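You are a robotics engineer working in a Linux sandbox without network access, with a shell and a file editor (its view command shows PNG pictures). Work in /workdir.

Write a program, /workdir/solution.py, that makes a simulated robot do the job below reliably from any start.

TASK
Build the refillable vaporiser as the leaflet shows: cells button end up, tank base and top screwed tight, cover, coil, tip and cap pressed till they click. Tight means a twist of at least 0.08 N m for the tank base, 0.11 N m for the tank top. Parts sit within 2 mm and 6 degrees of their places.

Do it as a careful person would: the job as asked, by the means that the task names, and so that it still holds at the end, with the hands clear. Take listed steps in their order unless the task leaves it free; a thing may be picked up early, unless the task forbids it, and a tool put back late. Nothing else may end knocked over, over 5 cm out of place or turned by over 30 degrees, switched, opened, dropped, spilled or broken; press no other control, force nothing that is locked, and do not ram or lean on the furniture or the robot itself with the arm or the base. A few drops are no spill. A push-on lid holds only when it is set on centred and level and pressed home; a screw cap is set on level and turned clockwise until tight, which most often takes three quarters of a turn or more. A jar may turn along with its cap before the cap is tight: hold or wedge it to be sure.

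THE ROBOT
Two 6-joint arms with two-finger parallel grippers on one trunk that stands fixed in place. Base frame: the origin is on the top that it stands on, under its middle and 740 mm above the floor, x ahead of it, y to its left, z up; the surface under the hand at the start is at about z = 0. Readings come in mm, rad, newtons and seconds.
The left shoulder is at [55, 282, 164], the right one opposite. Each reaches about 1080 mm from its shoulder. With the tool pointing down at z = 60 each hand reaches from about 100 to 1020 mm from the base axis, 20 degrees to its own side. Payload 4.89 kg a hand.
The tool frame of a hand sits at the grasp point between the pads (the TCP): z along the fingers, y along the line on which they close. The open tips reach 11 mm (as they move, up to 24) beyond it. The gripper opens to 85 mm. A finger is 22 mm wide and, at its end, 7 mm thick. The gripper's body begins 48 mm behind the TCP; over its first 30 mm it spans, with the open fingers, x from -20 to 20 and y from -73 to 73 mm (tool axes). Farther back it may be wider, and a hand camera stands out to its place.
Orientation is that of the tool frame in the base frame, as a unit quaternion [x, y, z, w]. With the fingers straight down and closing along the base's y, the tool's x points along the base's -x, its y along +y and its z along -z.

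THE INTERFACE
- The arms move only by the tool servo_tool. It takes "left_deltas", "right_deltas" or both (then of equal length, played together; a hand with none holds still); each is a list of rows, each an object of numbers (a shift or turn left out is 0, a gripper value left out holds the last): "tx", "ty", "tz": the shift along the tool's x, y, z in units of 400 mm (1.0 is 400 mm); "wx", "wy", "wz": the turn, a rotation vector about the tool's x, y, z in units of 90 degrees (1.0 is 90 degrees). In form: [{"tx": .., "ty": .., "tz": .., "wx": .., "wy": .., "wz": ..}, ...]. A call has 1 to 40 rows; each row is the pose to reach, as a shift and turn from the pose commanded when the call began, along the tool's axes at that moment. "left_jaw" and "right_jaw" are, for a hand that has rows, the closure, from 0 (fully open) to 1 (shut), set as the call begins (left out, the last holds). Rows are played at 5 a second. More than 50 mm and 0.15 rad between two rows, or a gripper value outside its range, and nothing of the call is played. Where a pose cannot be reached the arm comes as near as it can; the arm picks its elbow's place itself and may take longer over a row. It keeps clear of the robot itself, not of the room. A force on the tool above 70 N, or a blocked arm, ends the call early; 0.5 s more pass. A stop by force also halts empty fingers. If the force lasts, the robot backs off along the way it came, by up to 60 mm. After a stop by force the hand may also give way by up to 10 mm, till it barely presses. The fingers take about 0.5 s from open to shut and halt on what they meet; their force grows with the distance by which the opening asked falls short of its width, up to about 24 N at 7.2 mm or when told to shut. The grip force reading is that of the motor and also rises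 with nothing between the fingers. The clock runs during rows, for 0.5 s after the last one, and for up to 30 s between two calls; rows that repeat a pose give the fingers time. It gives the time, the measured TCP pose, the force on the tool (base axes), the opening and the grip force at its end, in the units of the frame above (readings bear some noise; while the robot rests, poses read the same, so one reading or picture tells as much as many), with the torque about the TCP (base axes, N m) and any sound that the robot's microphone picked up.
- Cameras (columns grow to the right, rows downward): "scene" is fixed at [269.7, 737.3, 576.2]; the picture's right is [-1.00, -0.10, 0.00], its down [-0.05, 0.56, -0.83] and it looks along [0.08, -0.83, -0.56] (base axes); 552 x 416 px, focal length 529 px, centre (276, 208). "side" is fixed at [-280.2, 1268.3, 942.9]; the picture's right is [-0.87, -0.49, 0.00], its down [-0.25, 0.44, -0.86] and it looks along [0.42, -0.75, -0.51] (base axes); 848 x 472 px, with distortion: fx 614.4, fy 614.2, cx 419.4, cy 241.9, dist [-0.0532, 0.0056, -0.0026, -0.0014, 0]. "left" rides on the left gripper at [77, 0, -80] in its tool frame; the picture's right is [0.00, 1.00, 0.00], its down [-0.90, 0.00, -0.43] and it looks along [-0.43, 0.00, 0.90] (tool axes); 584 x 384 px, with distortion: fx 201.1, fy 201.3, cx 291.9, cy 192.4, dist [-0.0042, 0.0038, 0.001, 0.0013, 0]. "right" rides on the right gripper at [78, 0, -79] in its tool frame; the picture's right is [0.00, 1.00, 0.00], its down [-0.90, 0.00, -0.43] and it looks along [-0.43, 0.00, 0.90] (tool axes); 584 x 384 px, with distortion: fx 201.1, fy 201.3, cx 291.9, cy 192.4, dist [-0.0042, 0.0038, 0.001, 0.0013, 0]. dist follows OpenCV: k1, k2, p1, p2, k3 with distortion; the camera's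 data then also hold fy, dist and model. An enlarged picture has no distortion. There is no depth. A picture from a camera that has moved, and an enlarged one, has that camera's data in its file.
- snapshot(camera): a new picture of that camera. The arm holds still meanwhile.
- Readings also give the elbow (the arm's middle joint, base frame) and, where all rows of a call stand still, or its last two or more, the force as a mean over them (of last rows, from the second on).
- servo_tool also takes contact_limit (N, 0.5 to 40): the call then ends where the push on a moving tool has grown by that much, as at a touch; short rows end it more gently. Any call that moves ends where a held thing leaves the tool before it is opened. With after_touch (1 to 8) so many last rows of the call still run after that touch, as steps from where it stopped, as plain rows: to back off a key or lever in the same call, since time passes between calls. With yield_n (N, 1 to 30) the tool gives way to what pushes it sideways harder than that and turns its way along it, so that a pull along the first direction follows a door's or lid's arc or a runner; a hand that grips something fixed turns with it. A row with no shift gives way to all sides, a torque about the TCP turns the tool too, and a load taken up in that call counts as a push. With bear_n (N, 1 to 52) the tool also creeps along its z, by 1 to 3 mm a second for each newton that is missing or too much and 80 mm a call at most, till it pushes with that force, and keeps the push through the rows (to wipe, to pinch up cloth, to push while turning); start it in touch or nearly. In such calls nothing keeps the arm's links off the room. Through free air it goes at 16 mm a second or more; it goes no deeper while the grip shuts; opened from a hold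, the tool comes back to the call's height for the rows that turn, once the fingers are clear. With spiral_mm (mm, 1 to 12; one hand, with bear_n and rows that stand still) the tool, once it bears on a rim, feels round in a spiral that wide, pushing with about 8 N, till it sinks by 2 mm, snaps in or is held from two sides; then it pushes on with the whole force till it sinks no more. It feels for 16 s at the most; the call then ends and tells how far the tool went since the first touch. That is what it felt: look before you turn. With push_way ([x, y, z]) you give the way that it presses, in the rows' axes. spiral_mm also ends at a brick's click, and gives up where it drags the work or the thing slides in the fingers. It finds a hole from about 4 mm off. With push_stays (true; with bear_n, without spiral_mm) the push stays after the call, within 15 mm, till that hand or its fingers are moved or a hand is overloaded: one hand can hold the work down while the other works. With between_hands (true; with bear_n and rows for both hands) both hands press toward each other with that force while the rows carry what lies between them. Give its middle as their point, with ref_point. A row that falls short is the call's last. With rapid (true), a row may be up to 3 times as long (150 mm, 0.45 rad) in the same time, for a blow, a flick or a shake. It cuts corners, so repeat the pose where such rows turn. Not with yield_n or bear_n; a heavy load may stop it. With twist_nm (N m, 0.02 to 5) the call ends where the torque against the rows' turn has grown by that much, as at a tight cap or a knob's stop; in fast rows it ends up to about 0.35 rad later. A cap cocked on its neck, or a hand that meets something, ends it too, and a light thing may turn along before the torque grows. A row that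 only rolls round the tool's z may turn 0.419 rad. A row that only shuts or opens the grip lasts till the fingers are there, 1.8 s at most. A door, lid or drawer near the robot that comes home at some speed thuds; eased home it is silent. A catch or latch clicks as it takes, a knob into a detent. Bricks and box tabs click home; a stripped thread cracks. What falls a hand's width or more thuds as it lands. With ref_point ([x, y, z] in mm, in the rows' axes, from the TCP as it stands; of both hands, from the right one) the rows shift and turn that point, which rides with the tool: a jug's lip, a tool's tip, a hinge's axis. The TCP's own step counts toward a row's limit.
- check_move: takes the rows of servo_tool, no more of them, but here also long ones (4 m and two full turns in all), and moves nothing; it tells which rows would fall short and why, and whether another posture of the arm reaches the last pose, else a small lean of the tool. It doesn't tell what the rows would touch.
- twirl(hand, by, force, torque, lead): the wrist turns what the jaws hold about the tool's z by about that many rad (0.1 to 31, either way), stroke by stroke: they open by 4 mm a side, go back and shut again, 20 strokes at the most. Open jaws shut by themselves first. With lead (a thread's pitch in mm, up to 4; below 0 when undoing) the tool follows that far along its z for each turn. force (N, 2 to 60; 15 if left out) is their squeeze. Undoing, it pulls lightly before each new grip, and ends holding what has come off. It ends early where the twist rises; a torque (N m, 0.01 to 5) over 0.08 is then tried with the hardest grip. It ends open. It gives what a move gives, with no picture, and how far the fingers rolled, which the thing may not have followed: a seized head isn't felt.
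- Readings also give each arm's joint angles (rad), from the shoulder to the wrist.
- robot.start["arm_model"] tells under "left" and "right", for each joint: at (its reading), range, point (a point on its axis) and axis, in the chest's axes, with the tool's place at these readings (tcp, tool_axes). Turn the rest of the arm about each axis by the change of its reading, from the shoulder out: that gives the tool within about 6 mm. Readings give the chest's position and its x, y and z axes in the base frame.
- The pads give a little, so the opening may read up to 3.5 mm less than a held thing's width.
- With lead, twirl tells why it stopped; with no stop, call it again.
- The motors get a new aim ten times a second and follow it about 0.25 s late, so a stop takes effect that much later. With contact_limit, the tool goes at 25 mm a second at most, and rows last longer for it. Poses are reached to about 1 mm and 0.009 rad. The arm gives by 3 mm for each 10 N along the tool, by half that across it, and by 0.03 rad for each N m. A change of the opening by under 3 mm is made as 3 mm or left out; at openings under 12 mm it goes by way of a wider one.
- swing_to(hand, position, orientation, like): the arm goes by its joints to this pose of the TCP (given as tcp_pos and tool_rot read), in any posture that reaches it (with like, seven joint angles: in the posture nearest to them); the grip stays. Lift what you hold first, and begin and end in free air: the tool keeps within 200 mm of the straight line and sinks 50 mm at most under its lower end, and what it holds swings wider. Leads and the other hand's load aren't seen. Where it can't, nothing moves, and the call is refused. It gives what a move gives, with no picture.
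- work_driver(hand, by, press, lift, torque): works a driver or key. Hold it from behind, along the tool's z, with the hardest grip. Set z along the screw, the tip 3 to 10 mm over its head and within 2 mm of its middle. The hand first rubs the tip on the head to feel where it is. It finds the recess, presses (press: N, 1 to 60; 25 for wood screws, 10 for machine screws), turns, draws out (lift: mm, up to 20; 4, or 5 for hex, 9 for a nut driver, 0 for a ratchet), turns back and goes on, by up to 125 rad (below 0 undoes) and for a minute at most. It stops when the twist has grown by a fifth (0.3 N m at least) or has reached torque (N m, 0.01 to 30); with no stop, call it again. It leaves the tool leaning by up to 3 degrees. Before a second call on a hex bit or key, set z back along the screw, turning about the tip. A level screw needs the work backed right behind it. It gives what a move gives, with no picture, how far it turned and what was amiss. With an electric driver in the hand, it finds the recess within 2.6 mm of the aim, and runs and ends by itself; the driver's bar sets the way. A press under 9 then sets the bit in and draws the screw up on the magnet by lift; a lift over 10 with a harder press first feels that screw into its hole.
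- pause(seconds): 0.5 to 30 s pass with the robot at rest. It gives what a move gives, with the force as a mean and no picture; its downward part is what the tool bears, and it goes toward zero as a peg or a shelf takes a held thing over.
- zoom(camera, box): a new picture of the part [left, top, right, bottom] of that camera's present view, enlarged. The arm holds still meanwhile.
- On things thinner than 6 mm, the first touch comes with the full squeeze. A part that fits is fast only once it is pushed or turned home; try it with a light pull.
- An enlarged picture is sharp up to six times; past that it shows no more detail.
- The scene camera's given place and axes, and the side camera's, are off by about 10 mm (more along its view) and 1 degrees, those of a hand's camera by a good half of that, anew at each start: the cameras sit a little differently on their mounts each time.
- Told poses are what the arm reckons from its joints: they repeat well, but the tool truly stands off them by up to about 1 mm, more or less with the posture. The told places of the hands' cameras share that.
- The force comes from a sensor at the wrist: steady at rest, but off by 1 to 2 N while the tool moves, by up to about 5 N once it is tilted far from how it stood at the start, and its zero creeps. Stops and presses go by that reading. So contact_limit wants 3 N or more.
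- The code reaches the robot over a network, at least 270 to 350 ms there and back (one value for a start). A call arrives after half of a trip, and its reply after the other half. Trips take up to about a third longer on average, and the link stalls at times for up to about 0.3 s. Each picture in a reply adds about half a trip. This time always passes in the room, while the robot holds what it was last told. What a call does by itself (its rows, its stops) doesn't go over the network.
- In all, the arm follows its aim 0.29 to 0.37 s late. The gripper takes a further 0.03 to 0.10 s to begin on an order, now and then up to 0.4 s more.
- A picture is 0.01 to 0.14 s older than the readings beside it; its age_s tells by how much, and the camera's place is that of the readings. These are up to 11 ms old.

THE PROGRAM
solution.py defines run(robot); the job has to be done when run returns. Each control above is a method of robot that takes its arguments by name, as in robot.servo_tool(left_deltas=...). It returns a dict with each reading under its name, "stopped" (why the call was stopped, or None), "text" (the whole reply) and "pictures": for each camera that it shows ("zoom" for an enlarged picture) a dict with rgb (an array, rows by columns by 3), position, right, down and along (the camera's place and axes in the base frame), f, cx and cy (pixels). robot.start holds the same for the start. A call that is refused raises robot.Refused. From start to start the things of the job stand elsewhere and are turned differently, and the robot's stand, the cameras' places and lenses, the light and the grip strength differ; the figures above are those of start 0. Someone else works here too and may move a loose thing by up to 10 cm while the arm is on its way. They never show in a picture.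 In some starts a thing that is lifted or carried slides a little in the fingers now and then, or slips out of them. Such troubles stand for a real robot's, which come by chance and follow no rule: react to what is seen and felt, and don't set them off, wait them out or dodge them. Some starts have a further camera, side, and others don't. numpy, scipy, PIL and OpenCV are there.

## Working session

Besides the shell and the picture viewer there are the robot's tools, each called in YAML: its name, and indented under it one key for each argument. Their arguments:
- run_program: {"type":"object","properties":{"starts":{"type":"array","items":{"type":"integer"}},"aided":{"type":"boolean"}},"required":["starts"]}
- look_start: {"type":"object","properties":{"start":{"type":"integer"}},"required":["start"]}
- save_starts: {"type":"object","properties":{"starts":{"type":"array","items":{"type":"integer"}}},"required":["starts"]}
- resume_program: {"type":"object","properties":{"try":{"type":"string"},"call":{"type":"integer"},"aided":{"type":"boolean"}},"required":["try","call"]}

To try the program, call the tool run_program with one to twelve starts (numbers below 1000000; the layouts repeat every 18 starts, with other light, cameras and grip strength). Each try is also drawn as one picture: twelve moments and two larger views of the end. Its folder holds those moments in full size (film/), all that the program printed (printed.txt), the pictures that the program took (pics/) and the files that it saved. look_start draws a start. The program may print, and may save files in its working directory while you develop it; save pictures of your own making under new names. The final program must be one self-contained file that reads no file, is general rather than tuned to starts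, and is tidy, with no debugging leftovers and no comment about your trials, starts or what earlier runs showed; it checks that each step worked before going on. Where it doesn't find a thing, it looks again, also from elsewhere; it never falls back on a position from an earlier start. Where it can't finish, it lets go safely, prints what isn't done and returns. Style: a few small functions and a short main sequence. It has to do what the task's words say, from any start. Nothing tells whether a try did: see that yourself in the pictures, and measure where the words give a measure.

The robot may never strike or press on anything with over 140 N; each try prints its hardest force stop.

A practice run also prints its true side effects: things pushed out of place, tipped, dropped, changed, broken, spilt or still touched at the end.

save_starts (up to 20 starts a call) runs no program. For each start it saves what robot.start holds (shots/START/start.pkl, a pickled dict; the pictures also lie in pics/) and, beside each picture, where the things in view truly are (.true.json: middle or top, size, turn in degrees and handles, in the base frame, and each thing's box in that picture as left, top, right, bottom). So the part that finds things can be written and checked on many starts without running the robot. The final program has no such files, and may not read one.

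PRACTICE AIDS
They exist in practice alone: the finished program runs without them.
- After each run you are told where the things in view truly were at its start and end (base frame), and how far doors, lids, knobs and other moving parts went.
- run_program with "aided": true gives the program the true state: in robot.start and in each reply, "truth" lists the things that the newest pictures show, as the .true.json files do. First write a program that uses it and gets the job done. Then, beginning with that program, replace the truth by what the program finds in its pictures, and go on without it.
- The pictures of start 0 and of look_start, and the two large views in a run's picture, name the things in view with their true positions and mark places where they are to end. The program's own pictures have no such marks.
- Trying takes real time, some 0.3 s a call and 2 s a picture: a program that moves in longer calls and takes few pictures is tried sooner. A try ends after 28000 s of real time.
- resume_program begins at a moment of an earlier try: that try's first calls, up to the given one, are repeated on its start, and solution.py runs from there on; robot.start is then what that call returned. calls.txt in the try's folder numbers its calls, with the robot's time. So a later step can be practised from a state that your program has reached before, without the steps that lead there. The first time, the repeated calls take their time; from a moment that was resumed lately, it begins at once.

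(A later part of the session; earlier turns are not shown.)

```bash
cd /workdir; wc -l src/*.py; cat dev/build.sh; cat src/10_geometry.py src/20_parts.py src/30_arm.py
```

```text
   88 src/10_geometry.py
  240 src/20_parts.py
   87 src/30_arm.py
  272 src/40_vision.py
   85 src/45_chart.py
  231 src/50_motion.py
  213 src/60_planning.py
  142 src/70_looking.py
  241 src/80_skills.py
   98 src/90_main.py
 1697 total
#!/bin/bash
# dev/build.sh [final]
cd /workdir
if [ "$1" = final ]; then cat src/*.py > solution.py; else
(cat src/*.py; echo; echo "DEV_WRAPPED = [n for n in 'find_parts tune_camera inspect sight_seat still_there seen_off sight_hold take put_down lay slip_in tamp screw tighten fasten recover make_room'.split() if n in globals()]"; cat dev/tail.py) > solution.py; fi
python -c "import ast;ast.parse(open('solution.py').read())" && wc -l solution.py
"""Builds the refillable vaporiser of the leaflet. Lengths are in mm, angles in rad."""
import copy
import itertools
import re
from dataclasses import dataclass, field
from functools import cached_property

import cv2
import numpy as np
from numpy.linalg import inv, norm
from scipy import ndimage
from scipy.optimize import least_squares
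from scipy.spatial import cKDTree
from scipy.spatial.transform import Rotation

X, Y, Z = np.eye(3)
DEG = np.pi / 180


class Setback(Exception):
    """A step went wrong in a way that a new look and a new try may mend."""


# ------------------------------------------------------------------ geometry

def vec(*values):
    return np.array(values, float)


def unit(v):
    return v / (norm(v, axis=-1, keepdims=True) + 1e-12)


def turn(rotation_vector):
    return cv2.Rodrigues(np.asarray(rotation_vector, float))[0]


def rotation_vector(R):
    return Rotation.from_matrix(R).as_rotvec()


def angle_between(a, b):
    return np.arccos(np.clip(unit(a) @ unit(b), -1, 1))


def pose(place=(0, 0, 0), axes=np.eye(3)):
    T = np.eye(4)
    T[:3, :3], T[:3, 3] = axes, place
    return T


def carry(T, points):
    return points @ T[:3, :3].T + T[:3, 3]


def shifted(T, shift):
    return pose(shift) @ T


def turned(T, rotation, pivot):
    return pose(pivot, turn(rotation)) @ pose(-pivot) @ T


def heading(yaw, pitch=0.0):
    """Axes of a tool that points down and leans by pitch, its camera trailing."""
    return turn(yaw * Z) @ turn(-pitch * Y) @ np.diag([-1.0, 1.0, -1.0])


def yaw_of(direction):
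    return np.arctan2(direction[1], direction[0])


def circle(count):
    return np.arange(count) * 2 * np.pi / count


def thinned(rows, count):
    """At most so many of the rows, spread evenly but without a pattern."""
    return rows[(np.arange(count) * 0.618034 % 1 * len(rows)).astype(int)] if len(rows) > count else rows


def between(a, b, step, turn_step=0.13):
    """Poses on the straight way from a to b, without a."""
    shift, rotation = b[:3, 3] - a[:3, 3], rotation_vector(b[:3, :3] @ a[:3, :3].T)
    count = int(max(norm(shift) / step, norm(rotation) / turn_step)) + 1
    return [pose(a[:3, 3] + k * shift, turn(k * rotation) @ a[:3, :3]) for k in np.arange(1, count + 1) / count]


# --------------------------------------------------------------------- parts

class Turned:
    """A solid of revolution. Outside and bore are lists of (radius, height), from below upward."""

    def __init__(self, outside, bore=((0, 0),), at=(0, 0, 0), opaque=True):
        self.outside, self.bore, self.at, self.opaque = vec(*outside), vec(*bore), vec(*at), opaque

    def raised(self, shift):
        return Turned(self.outside, self.bore, self.at + shift, self.opaque)

    def contains(self, points):
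        p = points - self.at
        r, z = np.hypot(p[..., 0], p[..., 1]), p[..., 2]
        outer = np.interp(z, self.outside[:, 1], self.outside[:, 0], left=0, right=0)
        return (r < outer) & (r >= np.interp(z, self.bore[:, 1], self.bore[:, 0]))

    def lines(self, eye):
        """Its circles, and its flanks as seen from the eye, as lists of points."""
        found = []
        for r, z in np.vstack([self.outside, self.bore]):
            a = np.linspace(0, 2 * np.pi, int(6 * r) + 1)
            found.append(np.c_[r * np.cos(a), r * np.sin(a), np.full(len(a), z)])
        eye = eye - self.at
        for (r0, z0), (r1, z1) in zip(self.outside, self.outside[1:]):
            if z1 - z0 > 1.5 and r0 == r1 and r0 < norm(eye[:2]):
                for a in yaw_of(eye) + np.arccos(r0 / norm(eye[:2])) * vec(1, -1):
                    found.append(np.linspace(*(vec(r0 * np.cos(a), r0 * np.sin(a), z) for z in (z0, z1)), int(z1 - z0) + 1))
        return [line + self.at for line in found]

    def skin(self):
        heights = np.union1d(self.outside[:, 1], np.arange(self.outside[0, 1], self.outside[-1, 1], 3))
        rings = np.vstack([self.outside, np.c_[np.interp(heights, self.outside[:, 1], self.outside[:, 0]), heights]])
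        return self.at + vec(*[(r * np.cos(a), r * np.sin(a), z) for r, z in rings for a in circle(24)])


class Block:
    """A box between two corners."""
    opaque = True

    def __init__(self, low, high):
        self.low, self.high = vec(*low), vec(*high)

    def raised(self, shift):
        return Block(self.low + shift, self.high + shift)

    def contains(self, points):
        return ((points > self.low) & (points < self.high)).all(-1)

    def lines(self, eye):
        corners = np.unique(vec(*itertools.product(*zip(self.low, self.high))), axis=0)
        return [np.linspace(a, b, int(norm(a - b) / 1.5) + 2)
                for a, b in itertools.combinations(corners, 2) if (a != b).sum() == 1]

    def skin(self):
        grid = vec(*itertools.product(*(np.linspace(a, b, int((b - a) / 3) + 2) for a, b in zip(self.low, self.high))))
        return grid[~self.contains(grid)]


def ring(inner, outer, height, chamfer):
    return Turned([(outer - chamfer, 0), (outer, chamfer), (outer, height - chamfer), (outer - chamfer, height)],
                  [(inner + chamfer, 0), (inner, chamfer), (inner, height - chamfer), (inner + chamfer, height)])


class Mark:
    """The rim of a hole in a block: a circle, or a slot where it is stretched along x."""
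    opaque = False

    def __init__(self, radius, at, stretch=0.0):
        self.radius, self.at, self.stretch = radius, vec(*at), stretch

    def raised(self, shift):
        return Mark(self.radius, self.at + shift, self.stretch)

    def contains(self, points):
        return np.zeros(points.shape[:-1], bool)

    def lines(self, eye):
        a = np.linspace(-np.pi / 2, np.pi / 2, int(3 * self.radius) + 1)
        half = np.c_[self.stretch + self.radius * np.cos(a), self.radius * np.sin(a), 0 * a]
        half = np.vstack([half, np.linspace(half[-1], -half[0], int(2 * self.stretch) + 1)[1:]])
        return [self.at + half, self.at - half]

    def skin(self):
        return np.zeros((0, 3))


def outline(pieces, eye, screens=()):
    """The edge points of a shape that the eye can see, and their directions."""
    lines = [line for piece in pieces for line in piece.lines(eye) if len(line) > 1]
    points = np.vstack([(line[1:] + line[:-1]) / 2 for line in lines])
    ways = unit(np.vstack([np.diff(line, axis=0) for line in lines]))
    rays = points[:, None] + unit(eye - points)[:, None] * np.geomspace(0.5, 120, 34)[:, None]
    hidden = np.zeros(len(points), bool)
    for piece, into in [(piece, np.eye(4)) for piece in pieces] + list(screens):
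        if piece.opaque:
            hidden |= piece.contains(carry(into, rays)).any(1)
    return points[~hidden], ways[~hidden]


@dataclass(eq=False)
class Part:
    """A part of the kit. Its frame lies at the middle of its foot, z up as it is built in."""
    name: str
    pieces: list
    colour: str
    seat: tuple = (0, 0, 0)         # where its foot ends, in the body's frame
    width: float = 0                # between the pads
    grip: float = 0                 # height of the fingertips over its foot
    squeeze: float = 9              # by how much the jaws are asked to undercut the width
    slack: float = 3                # how far over its seat it may rest once it has entered
    tamp: float = 0                 # the jaws' opening for pressing it down
    clicks: bool = False
    twist: float = 0                # N m to screw it to
    tilts: tuple = (0, 90, 180)     # degrees, at which it can rest on the bench
    post: float = 0                 # height of the post that it is stored on
    flat: float = 0                 # the width to which the jaws squash it where no post keeps it round
    rim: float = 0                  # height over its seat of a rim on which it tends to hang
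    patches: tuple = ()             # (colour, block) where it has another colour
    place: np.ndarray = None        # its pose on the bench, once it is found
    measured: bool = False          # whether that pose is from a close look
    brought: bool = False           # whether it has been carried to its seat
    laid: bool = False              # whether it lies on its seat
    mistaken: list = field(default_factory=list)        # places where it seemed to be and wasn't
    landings: list = field(default_factory=list)        # places where it has been set down

    def __post_init__(self):
        self.skin = np.vstack([piece.skin() for piece in self.pieces])
        self.height = self.skin[:, 2].max()
        self.middle = Z * self.height / 2
        self.size = norm(self.skin - self.middle, axis=1).max()
        self.round = not isinstance(self.pieces[0], Block)
        self.seat = vec(*self.seat)
        self.headings = 24 if self.seat[0] == STACK else 2      # at which the fingers can bring it to its seat
        self.silhouettes = {}

    def absorb(self, part):
        self.pieces = self.pieces + [piece.raised(part.seat) for piece in part.pieces]
        self.__post_init__()

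    def contains(self, points):
        return np.any([piece.contains(points) for piece in self.pieces], 0)

    def gripped_at(self):
        return (self.grip + fingertip(self.width)) * Z

    def girth(self):
        """Points a millimetre apart on its axis, or on that of its first block, where it is widest."""
        first = self.pieces[0]
        if not self.round:
            return (first.low + first.high) * (.5, .5, 0) + np.arange(first.high[2])[:, None] * Z
        widest = first.outside[first.outside[:, 0] == first.outside[:, 0].max(), 1]
        return np.arange(widest.min(), widest.max() + .1)[:, None] * Z

    def top(self):
        return carry(self.place, self.skin)[:, 2].max()

    def outposts(self, T):
        """A few points of its skin, at the pose T."""
        return carry(T, thinned(self.skin, 40))

    def resting(self, spot, axes, level=0.0):
        """Its pose with these axes and its middle over the spot."""
        T = pose(vec(*spot[:2], 0) - axes @ self.middle, axes)
        return shifted(T, (level - carry(T, self.skin)[:, 2].min()) * Z)

    def rests(self, spot):
        """The ways in which it may rest at a spot."""
        ways = [(0, 0, self.post)] * (self.post > 0)
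        for tilt in self.tilts:
            count = 1 if self.round and tilt % 180 == 0 else 12 if self.size < 30 else 24
            ways += [(yaw, tilt * DEG, 0) for yaw in circle(count)]
        return [self.resting(spot, turn(yaw * Z) @ turn(tilt * (Y if self.round else X)), level) for yaw, tilt, level in ways]

    def looks(self, eye, main_colour):
        """For each colour that the eye should see on it, that colour's weight and points; and points just beside it."""
        yaw = yaw_of(eye)
        key = round(angle_between(eye - self.middle, Z), 1), 0 if self.round else round(yaw * 6) / 6, main_colour
        if key not in self.silhouettes:
            self.silhouettes[key] = self.silhouette(turn(key[1] * Z) @ turn(key[0] * Y), main_colour)
        groups, beside = self.silhouettes[key]
        spin = turn((key[1] - yaw) * self.round * Z)
        return [(colour, weight, group @ spin) for colour, weight, group in groups], beside @ spin

    def silhouette(self, axes, main_colour):
        steps = np.linspace(-1.25, 1.25, 41) * self.size
        plane = steps[:, None, None] * axes[:, 0] + steps[:, None] * axes[:, 1]
        depths = np.linspace(-self.size, self.size, 60)[:, None]
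        rays = self.middle + plane[:, :, None] + unit(plane - 260 * axes[:, 2])[:, :, None] * depths
        inside = self.contains(rays)
        hit = inside.any(2)
        points = rays[hit][np.arange(hit.sum()), inside[hit].argmax(1)]
        colours = np.full(len(points), main_colour, object)
        for colour, block in self.patches if main_colour == self.colour else ():
            colours[block.contains(points)] = colour
        groups = [(colour, np.sqrt(count), thinned(points[colours == colour], 40))
                  for colour in sorted(set(colours) - {None}) if (count := (colours == colour).sum()) > 3]
        beside = ndimage.binary_dilation(hit, iterations=3) & ~ndimage.binary_dilation(hit, iterations=2)
        return groups, thinned(self.middle + plane[beside], 40)


def band(colour, low, high):
    return colour, Block((-50, -50, low), (50, 50, high))


BAYS, STACK = (-28.0, -4.5), 25.8


def make_kit():
    """The body, and the other parts in the leaflet's order."""
    body = [Block((-42, -16, 0), (9, 16, 60)), Block((9.6, -16, 0), (42, 16, 76)),
            Mark(11, (STACK, 0, 76)), Mark(5.1, (STACK, 0, 76))] + [Mark(10.5, (x, 0, 60)) for x in BAYS]
    cell = [Turned([(8.3, 0), (9, .7), (9, 53.5), (9, 59.5), (9, 63.2), (8.3, 64), (7, 64), (4, 64), (4, 65)])]
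    cover = [Block((-25.4, -16, 0), (25.4, 16, 14.5)), Block((-24.5, -15.1, 15.4), (24.5, 15.1, 15.4)), Mark(11, (0, 0, 0), stretch=11.8)]
    base = [Turned([(2.4, 0), (3.1, .7), (3.1, 4.5), (15, 4.5), (15, 14), (14.5, 14.5), (12.5, 14.5), (12.5, 21.1), (11.4, 21.5),
                    (11.4, 29.6), (10.5, 30.5)], [(0, 19), (6.2, 19), (6.2, 29.4), (7.3, 30.5)])]
    coil = [Turned([(5.2, 0), (6, .8), (6, 3.3), (6, 4.3), (6, 7), (6, 26), (5.1, 27)], [(0, 20), (3.1, 20), (3.1, 27)])]
    tube = [Turned([(14, 0), (14, 26)], [(11.6, 0), (11.6, 26)], opaque=False)]
    top = [Turned([(9, 0), (9, 8.5), (11.4, 8.5), (11.4, 12), (15, 12), (15, 23.4), (14.4, 24)],
                  [(7.2, 0), (6.2, 1), (6.2, 9), (0, 9), (0, 17), (5.2, 17), (5.2, 22.9), (6.3, 24)])]
    tip = [Turned([(4.3, 0), (5, .7), (5, 6), (7.5, 6), (7.5, 21.2), (6.7, 22)], [(2.6, 0), (2.6, 21.1), (3.5, 22)])]
    cap = [Turned([(10.25, 0), (10.25, 12.6), (8.8, 14)], [(7.8, 0), (7.8, 12), (0, 12)])]
    cells = [Part(name, cell, "green", (x, 0, 6.3), 18, 55, patches=[band("dark", 53.5, 59.5), band(None, 62, 66)])
             for name, x in zip(("first cell", "second cell"), BAYS)]
    return [
        Part("body", body, "dark", tilts=(0,), patches=[("red", Block((-50, -50, -1), (9, 50, 60))), band(None, 76.5, 200)]),
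        *cells,
        Part("cover", cover, "dark", (-16.5, 0, 60), 32, 4, slack=4, clicks=True),
        Part("tank base", base, "grey", (STACK, 0, 71.5), 25, 15.5, slack=6, twist=.15, tilts=(0, 21, 90, 103, 180),
             patches=[band("yellow", -1, 4.4)]),
        Part("air ring", [ring(12.8, 15.3, 7, .5)], "yellow", (STACK, 0, 86), 30.6, 1.2, tamp=26.5, tilts=(0,), post=14),
        Part("coil", coil, "grey", (STACK, 0, 92), 12, 13, slack=4, clicks=True, patches=[band("yellow", -1, 7)]),
        Part("seal ring", [ring(11.6, 14.4, 3.6, .9)], "orange", (STACK, 0, 93), 28.8, -.5, squeeze=1.5, slack=4,
             tamp=17, tilts=(0,), post=14, flat=15.8, rim=9),
        Part("tube", tube, "glass", (STACK, 0, 96.6), 28, 12, tamp=20, tilts=(0, 90), patches=[band("table", -1, 25)]),
        Part("tank top", top, "dark", (STACK, 0, 111), 30, 13, slack=7, twist=.17, tilts=(0, 63, 90, 180)),
        Part("drip tip", tip, "grey", (STACK, 0, 129), 15, 9, slack=4, clicks=True),
        Part("dust cap", cap, "yellow", (STACK, 0, 140), 20.5, 3, squeeze=2.5, slack=6, clicks=True)]


# ------------------------------------------------------- the arms' geometry

SHOULDER = vec(60, -420, 164)
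JOINT_LOW = vec(-2.9, -1.55, 0.25, -1.05, 0.35, -2.98)
JOINT_HIGH = vec(2.9, 1.85, 2.74, 4.65, 2.75, 2.98)
POLE = vec(*[(-0.25 * (z - 90), 0, z, 26) for z in range(110, 1000, 25)])        # spheres: x, y, z, radius
STAND = vec((0, 0, 15, 58), (0, 0, 55, 45), (60, -420, 0, 76), (60, 420, 0, 76), *POLE,
            *[(x, 0, 88, 30) for x in range(-110, 51, 20)])


def arm_spheres(joints, side):
    """For rows of joint angles: spheres (x, y, z, radius) that fill the arm, and the tool's poses."""
    pan, lift, elbow, wrist, bend, roll = (angle[:, None] for angle in np.atleast_2d(joints).T)
    out, inward = np.cos(pan) * X + np.sin(pan) * Y, np.cos(pan) * Y - np.sin(pan) * X
    droop = lift + elbow - wrist
    link = np.cos(droop) * out - np.sin(droop) * Z
    along = np.sin(bend) * np.cross(inward, link) + np.cos(bend) * inward
    across = -np.cos(roll) * link - np.sin(roll) * np.cross(along, link)
    upper = 425 * (np.sin(lift) * out + np.cos(lift) * Z)
    fore = 392 * (np.sin(lift + elbow) * out + np.cos(lift + elbow) * Z)
    knee = SHOULDER + 7 * inward + upper
    hub = knee + fore + 127 * inward + 100 * link
    spheres = ([(SHOULDER + k * inward, 66) for k in (0, 70, 140)] + [(SHOULDER - 90 * Z + 0 * out, 64)]
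               + [(SHOULDER + 138 * inward + k * upper, 56) for k in np.arange(1, 8) / 8]
               + [(knee + k * inward, 61) for k in (5, 70, 135)] + [(knee + k * fore, 45) for k in np.arange(1, 9) / 9]
               + [(knee + fore + k * inward, 47) for k in (-15, 35, 85, 130)] + [(hub - k * link, 47) for k in (50, 120)]
               + [(hub + k * along, 46) for k in (-15, 35, 85)])
    mirror = vec(1, -side, 1)
    tool = np.tile(np.eye(4), (len(out), 1, 1))
    tool[:, :3, 0], tool[:, :3, 2], tool[:, :3, 3] = across * mirror, along * mirror, (hub + 242 * along) * mirror
    tool[:, :3, 1] = np.cross(tool[:, :3, 2], tool[:, :3, 0])
    return np.stack([np.c_[at * mirror, np.full(len(out), r)] for at, r in spheres], 1), tool


def joints_for(tool, side, limited=True):
    """The joint angles (elbow up) for a pose of the tool, or None."""
    mirror = vec(1, -side, 1)
    across, along = tool[:3, 0] * mirror, tool[:3, 2] * mirror
    hub = tool[:3, 3] * mirror - 242 * along - SHOULDER
    reach = np.sqrt(max(hub[0] ** 2 + hub[1] ** 2 - 134 ** 2, 0))
    pan = yaw_of(hub) - np.arctan2(134, reach)
    out, inward = vec(np.cos(pan), np.sin(pan), 0), vec(-np.sin(pan), np.cos(pan), 0)
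    droop = np.arctan2(-along @ out, -along[2])
    link = np.cos(droop) * out - np.sin(droop) * Z
    far, high = reach - 100 * np.cos(droop), hub[2] + 100 * np.sin(droop)
    elbow = np.arccos(np.clip((far ** 2 + high ** 2 - 425 ** 2 - 392 ** 2) / (2 * 425 * 392), -1, 1))
    lift = np.arctan2(far, high) - np.arctan2(392 * np.sin(elbow), 425 + 392 * np.cos(elbow))
    roll = np.arctan2(-across @ np.cross(along, link), -across @ link)
    joints = vec(pan, lift, elbow, lift + elbow - droop, angle_between(along, inward), roll)
    return joints if not limited or (reach > 60 and (joints > JOINT_LOW).all() and (joints < JOINT_HIGH).all()) else None


def fingertip(opening):
    """How far the fingertips reach beyond the grasp point."""
    return np.sqrt(57.5 ** 2 - (opening / 2 - 5.7) ** 2) - 33


def pad_spheres(opening):
    return vec(*[(x, side * (opening / 2 + 3.4), fingertip(opening) - back, 3.8)
                 for x in (-7.5, -2.5, 2.5, 7.5) for side in (-1, 1) for back in (3.5, 9, 15, 24, 33)])


def hand_spheres(opening):
    """Camera, palm and finger links, in the tool's frame."""
    y, z = opening / 2, fingertip(opening)
    half = ([(0, 25, -68, 24), (0, 54, -84, 22)] + [(x, y + 10, z - back, 6) for x in (-3, 3) for back in (19, 27, 35)]
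            + [(0, y + 16 + k * (40 - y), z - 48 - k * (z + 16), 16) for k in (0, .33, .67, 1)]
            + [(x, y + 8, z - 52, 13) for x in (-8, 8)])
    return vec((83, 0, -92, 33), (50, 0, -125, 18), (0, 0, -120, 44), (0, 0, -88, 40),
               *half, *[(x, -y, z, r) for x, y, z, r in half])


def finger_blocks(opening):
    y, z = opening / 2, fingertip(opening)
    return [Block((-11.5, low, -60), (11.5, low + 12, z + .5)) for low in (y - .3, -y - 11.7)]


def spheres_at(tools, spheres):
    places = np.einsum("nij,kj->nki", tools[:, :3, :3], spheres[:, :3]) + tools[:, None, :3, 3]
    return np.dstack([places, np.broadcast_to(spheres[:, 3], places.shape[:2])])


def gap_between(a, b):
    """The least gap between two sets of spheres, for each row."""
    return (norm(a[..., :, None, :3] - b[..., None, :, :3], axis=-1) - a[..., :, None, 3] - b[..., None, :, 3]).min((-1, -2))
```

```bash
cd /workdir; cat src/50_motion.py src/60_planning.py
```

```text
# -------------------------------------------------------------------- motion

GIVE = 0.3      # mm by which the arm gives along the tool for each newton
BOARD_SLOPE = 0.51
PARKED = vec(1.6, -0.05, 0.6, 3.1, np.pi / 2, 0)      # stretched upward, out of the other arm's way
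ASIDE = vec(0, -0.35, 1.0, 0.65, np.pi / 2, 0)
MOST_STEPS = 30


class Bench:
    """What the arms have to keep clear of."""

    def __init__(self, parts):
        self.front_edge, self.back_wall, self.right_wall = -60.0, 630.0, -530.0
        self.rows = np.arange(-800.0, 1000.0, 4.0)
        self.board_edge = np.full(len(self.rows), 380.0)     # for each row, where a leaning leaflet begins
        self.clutter = np.zeros((0, 3))
        self.level = 80.0       # till the bench is charted, anything may stand this high anywhere
        self.parts = parts      # the body, and the parts that are still loose
        self.tint = None        # of the bench top in the hand's pictures
        self.surveys = 0
        self.in_doubt = False   # whether all of this should be looked at anew
        self.tree = None

    def rebuild(self, without=()):
        clouds = [carry(part.place, part.skin) for part in self.parts if part.place is not None and part not in without]
        self.tree = cKDTree(np.vstack([self.clutter, vec(0, 0, 0)] + clouds))

    def admit(self, spheres):
        """Moves the walls back to where they leave room for spheres that are known to be free."""
        x, y, _, r = spheres.T
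        self.back_wall, self.right_wall = max(self.back_wall, (x + r).max() + 4), min(self.right_wall, (y - r).min() - 4)

    def holds(self, spots):
        x, y = spots[..., 0], spots[..., 1]
        back = np.minimum(self.back_wall, np.interp(y, self.rows, self.board_edge))
        return (x > self.front_edge) & (x < back - 6) & (y > self.right_wall)

    def gap(self, spheres):
        """For each row of spheres, the least gap to the room and to the things on the bench, up to 40 mm."""
        x, y, z, r = np.moveaxis(spheres, -1, 0)
        gap = np.minimum(y - self.right_wall, self.back_wall - x)
        edge = ndimage.minimum_filter1d(self.board_edge, 3)
        for aside in (0, -15, 15, -40, 40, -70, 70):
            ahead = np.interp(y + aside, self.rows, edge) - x
            board = np.maximum(0.89 * ahead + 0.45 * z, z - 270)
            gap = np.minimum(gap, np.hypot(np.maximum(board, 0), aside) + np.minimum(board, 0) * (aside == 0))
        low = z - r < 220
        gap[low] = np.minimum(gap[low], self.tree.query(spheres[low][:, :3], distance_upper_bound=120)[0])
        return np.minimum((gap - r).min(-1), 40)


class Hand:
    """An arm with its gripper and camera."""

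    def __init__(self, robot, name, bench):
        self.robot, self.name, self.bench, self.side = robot, name, bench, 1 if name == "left" else -1
        self.mount, self.other = NOMINAL_MOUNT, None
        self.grasp = None                   # how it holds a part, while it does
        self.clicked = self.tuned = False
        self.wariness = 0                   # further room that it leaves to the robot, once a move was cut short for that
        self.bumps = 0
        self.lens = robot.start["pictures"][name]
        self.read(robot.start)
        self.aim = self.tool                # the pose last commanded, from which rows count

    def read(self, reply):
        self.tool = pose(reply[self.name + "_tcp_pos"], Rotation.from_quat(reply[self.name + "_tool_rot"]).as_matrix())
        self.force, self.torque = (vec(*reply[self.name + key]) for key in ("_contact_force", "_torque"))
        self.opening, self.grip_force = reply[self.name + "_gripper_width"], reply[self.name + "_gripper_force"]
        self.joints = joints_for(self.tool, self.side, limited=False)
        self.clicked |= bool(re.search("heard.*(snap|click)", reply["text"]))
        self.wariness += 6 * ("would meet" in reply["text"])

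    def rows(self, poses):
        steps = [inv(self.aim) @ T for T in poses]
        return [dict(zip(("tx", "ty", "tz", "wx", "wy", "wz"),
                         np.r_[S[:3, 3] / 400, rotation_vector(S[:3, :3]) / (np.pi / 2)].tolist())) for S in steps]

    def servo(self, poses, opening=None, **options):
        """Plays the poses, one a row. Returns the last reply."""
        if opening is not None:
            options[self.name + "_jaw"] = float(np.clip(1 - opening / 85, 0, 1))
        for first in range(0, len(poses), 40):
            batch = poses[first:first + 40]
            reply = self.robot.servo_tool(**{self.name + "_deltas": self.rows(batch)}, **options)
            self.read(reply)
            off = norm(self.tool[:3, 3] - batch[-1][:3, 3])
            if reply["stopped"] or off > 4.5 and "bear_n" not in options:
                self.aim = self.tool
                break
            if "bear_n" in options:
                push = np.clip(self.force[2], 0, options["bear_n"])
                self.aim = self.tool @ pose((min(push / 3, 1) + GIVE * push) * Z)
                break
            self.aim = between(batch[-1], self.tool, off / 3.5 + 1e-9)[0] if off < 2.5 else self.tool
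        return reply

    def line(self, goal, step=30, **options):
        return self.servo(between(self.aim, goal, step) + [goal], **options)

    def rise(self, height):
        self.line(shifted(self.tool, height * Z), 15)

    def relax(self):
        self.line(self.tool)

    def roll(self, angle, step, **options):
        """Turns about the axis of what it holds, else about its own; clockwise from above where the angle is positive."""
        count = int(abs(angle) / step) + 1
        turns = [angle * min(k / count, 1) for k in range(1, count + 3)]
        pivot, axis = (0 * Z, Z) if self.grasp is None else (self.grasp.hold[:3, 3], -self.grasp.hold[:3, 2])
        return self.servo([self.aim @ turned(np.eye(4), by * axis, pivot) for by in turns], **options)

    def jaws(self, opening):
        return self.servo([self.aim] * 2, opening)

    def pause(self, seconds=0.5):
        self.read(self.robot.pause(seconds=seconds))

    def zoom(self, corner, share):
        """An enlarged picture of a share of the camera's view, from a corner given in shares too."""
        box = np.r_[corner, corner + share] * np.tile(np.shape(self.lens["rgb"])[1::-1], 2)
        return View(self.robot.zoom(camera=self.name, box=box.tolist())["pictures"]["zoom"], self)

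    def picture(self, points, margin):
        """An enlarged picture that holds the points, with a margin."""
        seen = carry(inv(self.tool @ self.mount), points)
        pixels = np.vstack([self.lens["f"] * (seen[:, :2] + side * margin) / np.maximum(seen[:, 2:], 1) for side in (-1, 1)])
        shares = (pixels + (self.lens["cx"], self.lens["cy"])) / np.shape(self.lens["rgb"])[1::-1]
        share = np.clip(np.ptp(shares, axis=0).max(), 1 / 6, 1)
        return self.zoom(np.clip((shares.min(0) + shares.max(0) - share) / 2, 0, 1 - share), share)

    def spheres(self):
        arm, tools = arm_spheres(self.joints, self.side)
        hand = np.vstack([hand_spheres(self.opening), pad_spheres(self.opening)])
        return np.hstack([arm, spheres_at(tools, hand)])[0]

    def gaps(self, joints, opening, load=None, touching=False):
        """For rows of joint angles, the least gap to anything. Pads and load may be touching the bench top."""
        arm, tools = arm_spheres(joints, self.side)
        hand, tips = spheres_at(tools, hand_spheres(opening)), pad_spheres(opening)
        if load is not None:
            tips = np.vstack([tips, np.c_[load, np.full(len(load), 2.0)]])
        tips = spheres_at(tools, tips)
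        moving = np.hstack([arm[:, 4:] + (0, 0, 0, 4), hand])
        everything = np.hstack([moving, tips])
        lowest = moving if touching else everything
        others = np.vstack([STAND + (0, 0, 0, 6), self.other.spheres() + (0, 0, 0, 20)])
        to_robot = np.min([gap_between(np.hstack([arm[:, 1:3], moving, tips[:, ::7]]), others),
                           gap_between(np.hstack([arm[:, 22:], hand, tips[:, ::7]]), arm[:, :10]) - 24,
                           gap_between(arm[:, 4:11], POLE) - 36, gap_between(hand[:, :1], arm[:, 14:25])], 0)
        to_top = (lowest[..., 2] - lowest[..., 3]).min(1) + 5 - self.bench.level
        return np.min([self.bench.gap(everything), to_top, to_robot - self.wariness], 0)

    def room(self, poses, opening, load=None):
        """The least gap at each of the tool's poses; far below zero where the arm doesn't reach."""
        joints = [joints_for(T, self.side) for T in poses]
        reached = np.array([j is not None for j in joints])
        gaps = np.full(len(poses), -999.0)
        if reached.any():
            gaps[reached] = self.gaps(vec(*[j for j in joints if j is not None]), opening, load, touching=True)
        return gaps

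    def load(self):
        return np.zeros((0, 3)) if self.grasp is None else self.grasp.part.outposts(self.grasp.hold)

    def route(self, goal, opening):
        """Joint angles that lead to the goal through free air, or None."""
        def gaps(way):
            return self.gaps(way, opening, self.load())

        def lifted(joints, height):
            tool = arm_spheres(joints, self.side)[1][0]
            low = carry(tool, np.vstack([pad_spheres(opening)[:, :3], self.load()]))[:, 2].min()
            higher = joints_for(shifted(tool, max(height - low, 0) * Z), self.side)
            return joints if higher is None else higher

        def rated(stops):
            stops = [self.joints, *stops, goal]
            way = np.vstack([np.linspace(a, b, int(abs(b - a).max() / 0.025) + 2)[1:] for a, b in zip(stops, stops[1:])])
            gain = 0.4 * np.arange(len(way))
            needed = np.minimum(np.clip(min(first, last), 3, 12), np.minimum(first + gain, last + gain[::-1])) - 1.5
            if (gaps(way[::6]) < needed[::6]).any() or ((found := gaps(way)) < needed).any():
                return np.inf, way
            return len(way) + np.maximum(25 - found, 0).sum(), way
        first, last = gaps(vec(self.joints, goal))
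        near = norm((arm_spheres(goal, self.side)[1][0] - self.tool)[:2, 3]) < 115
        headroom = max(95, self.bench.parts[0].height + 15)
        chance = np.random.default_rng(self.bumps)
        plain = [[]] * int(near) + [[lifted(self.joints, z), lifted(goal, z)] for z in headroom + vec(0, 40, 90, 160)]
        detours = ([lifted(self.joints, z), np.clip((self.joints + goal) / 2 + chance.normal(0, .4, 6), JOINT_LOW, JOINT_HIGH),
                    lifted(goal, z)] for z in chance.uniform(headroom, 330, 300))
        for ways in (plain, itertools.islice(detours, 30), detours)[self.bumps > 0:] if last >= -4 else ():
            cost, way = min(map(rated, ways), key=lambda pair: pair[0])
            if cost < np.inf:
                return way
        return None

    def swing(self, joints, opening=None):
        """Goes through free air to the joint angles, setting the jaws on the way."""
        self.bench.rebuild()
        way = None if joints is None else self.route(joints, max(self.opening, opening or 0))
        if way is None:
            raise Setback(f"the {self.name} arm finds no free way")
        dense, poses = arm_spheres(way, self.side)[1], [self.aim]
        for k, (T, after) in enumerate(zip(dense, dense[1:])):
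            step = inv(poses[-1]) @ after
            longest = 25 if k < 4 or k > len(dense) - 6 else 43
            if norm(step[:3, 3]) > longest or norm(rotation_vector(step[:3, :3])) > 0.13:
                poses += between(poses[-1], T, 45, 0.14)
        reply = self.servo(poses[1:] + between(poses[-1], dense[-1], 45, 0.14) + [dense[-1]], opening)
        self.bumps = self.bumps + 1 if "force" in str(reply["stopped"]) else 0
        if reply["stopped"] or norm(self.tool[:3, 3] - dense[-1][:3, 3]) > 6:
            raise Setback(f"the {self.name} arm fell short: {reply['stopped'] or 'it keeps clear of the robot'}")

    def may_go(self, first, last, opening):
        """Whether there is a free way to the first pose, and the robot lets the arm take it and go straight on to the last."""
        if (way := self.route(joints_for(first, self.side), opening)) is None:
            return False
        poses = [*arm_spheres(way[::-(len(way) // 30 + 1)][::-1], self.side)[1], *between(first, last, 15)]
        return "short" not in self.robot.check_move(**{self.name + "_deltas": self.rows(poses[-40:])})["text"]

    def travel(self, goal, opening=None):
        self.swing(joints_for(goal, self.side), opening)

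    def viewpoint(self, point, axes, distance, slant=0.0):
        """The tool's pose for a look at a point, along a line that slants from the tool's z toward the fingers."""
        return pose(point - axes @ (self.mount[:3, 3] + distance * turn(-slant * Y) @ Z), axes)


# ------------------------------------------------------------------ planning

PITCHES = vec(-70, -55, -40, -20, 0, 20, 35) * DEG
LEEWAY = 12         # by how much the jaws open wider than a part


@dataclass
class Grasp:
    """A way to take a part."""
    part: Part
    tool: np.ndarray            # the tool's pose where it takes the part
    width: float
    pitch: float = 0            # of the tool, where it sets the part down
    gain: float = 0             # by how much the part stands more upright then
    for_building: bool = False
    hold: np.ndarray = None     # the part's pose in the tool's frame
    bias: np.ndarray = None     # from the hold as the camera makes it out to the true one

    def __post_init__(self):
        self.hold = inv(self.tool) @ self.part.place
        self.opening = self.width + LEEWAY
        self.squashed = self.part.flat > 0 and self.part.place[2, 3] < self.part.post / 2
        if self.squashed:
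            self.width = self.part.flat


def raised_over(T, opening, height):
    """The tool's pose, drawn back and raised till the pads clear a height."""
    T = shifted(T, -40 * T[:3, 2] * (1, 1, 0))
    return shifted(T, max(height + 18 - carry(T, pad_spheres(opening)[:, :3])[:, 2].min(), 20) * Z)


def room_to_descend(hand, poses, opening, height, load=None):
    """For each of the tool's poses, the least gap on the way down to it from over a height."""
    ways = [(T, (T + (above := raised_over(T, opening, height))) / 2, above) for T in poses]
    return hand.room([T for way in ways for T in way], opening, load).reshape(-1, 3).min(1)


def handiness(hand, poses, gaps):
    """Rates poses by their room, and a little by how near they are to the arm's posture."""
    moves = [abs(joints_for(T, hand.side, limited=False) - hand.joints).max() for T in poses]
    return np.minimum(gaps, 18) + 0.1 * gaps - vec(*moves)


def upright_grasp(hand, part, least):
    """The best way to take a part as it is built in, or None."""
    poses = [part.place @ pose(part.gripped_at(), heading(yaw)) for yaw in circle(24 if part.round else 2)]
    poses = [T for T in poses if T[2, 2] < -.9 and abs(T[2, 1]) < .1]
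    if poses:
        gaps = room_to_descend(hand, poses, part.width + LEEWAY, part.top())
        if gaps.max() >= least:
            best = poses[np.argmax(handiness(hand, poses, gaps) - 99 * (gaps < least))]
            return Grasp(part, best, part.width, for_building=True)
    return None


def sides(part):
    """The headings and widths at which the jaws can close on a part as it rests."""
    axes, widths = part.place[:3, :3].T, np.ptp(part.skin, axis=0)
    faces = [(yaw_of(axes[k]) + np.pi / 2 + half, widths[k]) for k in range(2 * part.round, 3) for half in circle(2)
             if abs(axes[k, 2]) < .1 and widths[k] < 70]
    flanks = circle(16) if abs(axes[2, 2]) > .99 else yaw_of(axes[2]) + circle(2)
    return faces + [(yaw, widths[0]) for yaw in flanks if part.round]


def firmest_hold(part, width, taken, left):
    """The pose in the fingers at which the pads cover most of a part's girth, and yet stay off the bench
    where it is taken and where it is left. These two are the tool's axes there."""
    axes, tip = taken.T @ part.place[:3, :3], fingertip(width)
    girth = part.girth() @ axes.T
    places = vec(*itertools.product(range(-30, 31), [0], range(-35, 35))) + tip * Z - axes @ part.middle
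    points = places[:, None] + girth
    covered = ramp(np.minimum(10.5 - abs(points[..., 0]), tip - points[..., 2]), 0, 2.5) * (points[..., 2] > tip - 25)
    corners = vec((-8, 0, tip - 4), (8, 0, tip - 4))
    heights = np.min([(corners @ R[2]).min() - 3 - places @ R[2] - (part.skin @ (R[2] @ axes)).min() for R in (taken, left)], 0)
    lever = norm(places + axes @ part.middle - (tip - 6) * Z, axis=1)
    firmness = np.minimum(covered.sum(1), 14) + 0.5 * np.minimum(heights, 3) - 0.1 * lever - 99 * (heights < .8)
    hold = pose(places[firmness.argmax()], axes)
    free = gap_between(hand_spheres(width)[:4], np.c_[part.outposts(hold), np.zeros(40)]) > 0
    return hold if free and heights[firmness.argmax()] >= .8 and covered[firmness.argmax()].sum() > .3 * min(len(girth), 12) else None


def shifting_grasps(hand, part, least, skew=0.0):
    """Ways to take a part and set it down as upright as can be, best first. Jaws that come askew turn it as they shut."""
    options = []
    for (yaw, width), pitch in itertools.product(sides(part), PITCHES):
        ahead, aside, up = turn(-yaw * Z) @ part.place[:3, 2]
        lean = np.arctan2(ahead, up) if abs(aside) < .5 else 2.0
        goals = {lean} if abs(aside) > .5 or skew else {lean, 0} if abs(lean) < 2.5 else {lean, np.pi / 2, -np.pi / 2}
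        for goal in goals:
            last = pitch + (lean - goal + np.pi) % (2 * np.pi) - np.pi
            if PITCHES[0] - .02 < last < PITCHES[-1] + .02:
                options.append((yaw, width, pitch, last, abs(lean) - abs(goal)))
    found = []
    for yaw, width, pitch, last, gain in options:
        if (hold := firmest_hold(part, width, heading(yaw, pitch), heading(yaw, last))) is not None:
            T = turned(part.place @ inv(hold), skew * Z, carry(part.place, part.middle))
            if (gap := room_to_descend(hand, [T], width + LEEWAY, part.top())[0]) >= least:
                found.append((min(gap, 12) + 30 * gain - 6 * max(abs(pitch), abs(last)), Grasp(part, T, width, last, gain)))
    return [grasp for _, grasp in sorted(found, key=lambda pair: -pair[0])]


def free_spots(bench, part):
    """Places in the middle of the bench with room round them, best first."""
    spots, body = grid(20), bench.parts[0]
    room = np.minimum(bench.tree.query(spots + 5 * Z)[0], distance_to([body], spots) - 40 * (part is not body))
    handy = (bench.holds(spots + 90 * X) & (spots[..., 0] > 130) & (abs(spots[..., 1] - 20) < 290)
             & (norm(spots, axis=2) > 190) & (norm(spots - SHOULDER * (1, -1, 0), axis=2) > 320))
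    merit = np.minimum(room, 75 + part.size) - 0.08 * norm(spots - (300, 60, 0), axis=2) - 999 * ~handy
    merit -= 25 * sum(norm(spots - (*spot[:2], 0), axis=2) < 30 for spot in part.landings)
    merit += 15 * (merit == ndimage.maximum_filter(merit, 3))
    return spots.reshape(-1, 3)[np.argsort(-merit, None)[:40]]


def leads_on(hand, part, place, least):
    """Whether the work could go on with the part at this place."""
    if part is hand.bench.parts[0]:
        return workable(hand, place, least)
    moved = copy.copy(part)
    moved.place = place
    if place[2, 2] > .9:
        return upright_grasp(hand, moved, least) is not None
    righting = [grasp for grasp in shifting_grasps(hand, moved, least) if grasp.gain > .3 and grasp.pitch > PITCHES[0] + .02]
    return any(landing(hand, grasp) is not None for grasp in righting[:1])


def landing(hand, grasp):
    """The tool's pose in which to set a part down on a free spot, or None."""
    part, hold = grasp.part, grasp.hold
    for least, spot in itertools.product((10, 4), free_spots(hand.bench, part)):
        poses = [part.resting(spot, heading(yaw, grasp.pitch) @ hold[:3, :3]) @ inv(hold) for yaw in circle(16)]
        gaps = room_to_descend(hand, poses, grasp.opening, 2 * part.size, part.outposts(hold))
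        for k in np.argsort(-handiness(hand, poses, gaps)):
            if gaps[k] >= least and leads_on(hand, part, poses[k] @ hold, least):
                return poses[k]
    return None


def choose_grasp(hand, part, checked=True):
    """The way to take a part: for building it in if there is room, else for shifting it first."""
    def within_reach(grasp):
        hand.bench.rebuild()
        verdict = not checked or hand.may_go(raised_over(grasp.tool, grasp.opening, part.top()), grasp.tool, grasp.opening)
        hand.bench.rebuild([part])
        return verdict
    hand.bench.rebuild([part])
    for least, skew in ((4, 0), (1, 0), (-3, 0), (-3, .28), (-3, -.28)):
        grasp = part is not hand.bench.parts[0] and upright_grasp(hand, part, least - 4 * (part.flat > 0))
        if grasp and within_reach(grasp):
            return grasp
        for grasp in shifting_grasps(hand, part, least, skew)[:12]:
            if within_reach(grasp) and landing(hand, grasp) is not None:
                return grasp
    part.place = None
    raise Setback(f"there is no way to take the {part.name}")


def seat_poses(body_place, part, yaws):
    return [body_place @ pose(part.seat + part.gripped_at(), heading(yaw)) for yaw in yaws]


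def seat_room(hand, poses):
    """For poses of the tool at a seat, the least gap there and where the camera looks down on that seat."""
    lookouts = [hand.viewpoint(T[:3, 3], T[:3, :3], LOOKING_DISTANCE) for T in poses]
    return np.minimum(hand.room(poses, 45), hand.room(lookouts, 45))


def free_roll(hand, T):
    """The range of turns about its own z, from this pose, through which the tool is free."""
    turns = np.arange(-60, 61) * 0.1
    joints = joints_for(T, hand.side, limited=False) - hand.side * turns[:, None] * np.eye(6)[5]
    blocked = turns[(abs(joints[:, 5]) > JOINT_HIGH[5] - .1) | (hand.gaps(joints, 45, touching=True) < 6)]
    return blocked[blocked < 0].max(initial=-6) + .1, blocked[blocked > 0].min(initial=6) - .1


def workable(hand, body_place, least):
    """Whether the hand can build all the remaining parts into a body that stands there."""
    for part in hand.bench.parts[1:]:
        poses = seat_poses(body_place, part, circle(part.headings))
        free = [T for T, gap in zip(poses, seat_room(hand, poses)) if gap >= least]
        if not any(not part.twist or np.ptp(free_roll(hand, T)) > 2 for T in free):
            return False
    return True


def seat_pose(hand, body, part):
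    """The tool's best pose for bringing a part to its seat; for a screw, at the start of a long free turn."""
    hand.bench.rebuild([body, part])
    poses = seat_poses(body.place, part, circle(part.headings))
    gaps = seat_room(hand, poses)
    merit = handiness(hand, poses, gaps)
    for k in np.flatnonzero((gaps > 6) & (part.twist > 0)):
        merit[k] += 8 * min(free_roll(hand, poses[k])[1], 4)
    return poses[merit.argmax()]


def lookouts(hand, point, wanted_yaw):
    """Two poses from which to measure what lies at a point: as straight from above as there is room for, and from aslant."""
    ways = vec(*itertools.product(wanted_yaw + circle(24), vec(0, -25, 20, -45, 35) * DEG, (0, .25, .5)))
    poses = [hand.viewpoint(point, heading(yaw, pitch), LOOKING_DISTANCE, slant) for yaw, pitch, slant in ways]
    rays = unit(vec(*[(T @ hand.mount)[:3, 3] for T in poses]) - point)
    sightlines = np.dstack([point + rays[:, None] * np.linspace(45, 180, 8)[:, None], np.full((len(rays), 8), 8.0)])
    unseen = np.minimum(hand.bench.gap(sightlines), gap_between(sightlines, np.vstack([STAND, hand.other.spheres()]))) < 0
    gaps = hand.room(poses, LOOKING_OPENING)
    merit = np.minimum(gaps, 14) - 999 * (gaps < 4) - 60 * unseen - 10 * abs(ways[:, 1])
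    first = np.argmax(merit - 60 * np.arccos(rays[:, 2]) + 4 * np.cos(ways[:, 0] - wanted_yaw))
    apart = np.arccos(np.clip(rays @ rays[first], -1, 1))
    second = np.argmax(merit - 60 * abs(apart - .5) - 20 * np.arccos(rays[:, 2]) + 6 * np.cos(ways[:, 0] - ways[first, 0]))
    if gaps[first] < 4:
        raise Setback(f"the {hand.name} hand finds no place to look from")
    return poses[first], poses[second]
```

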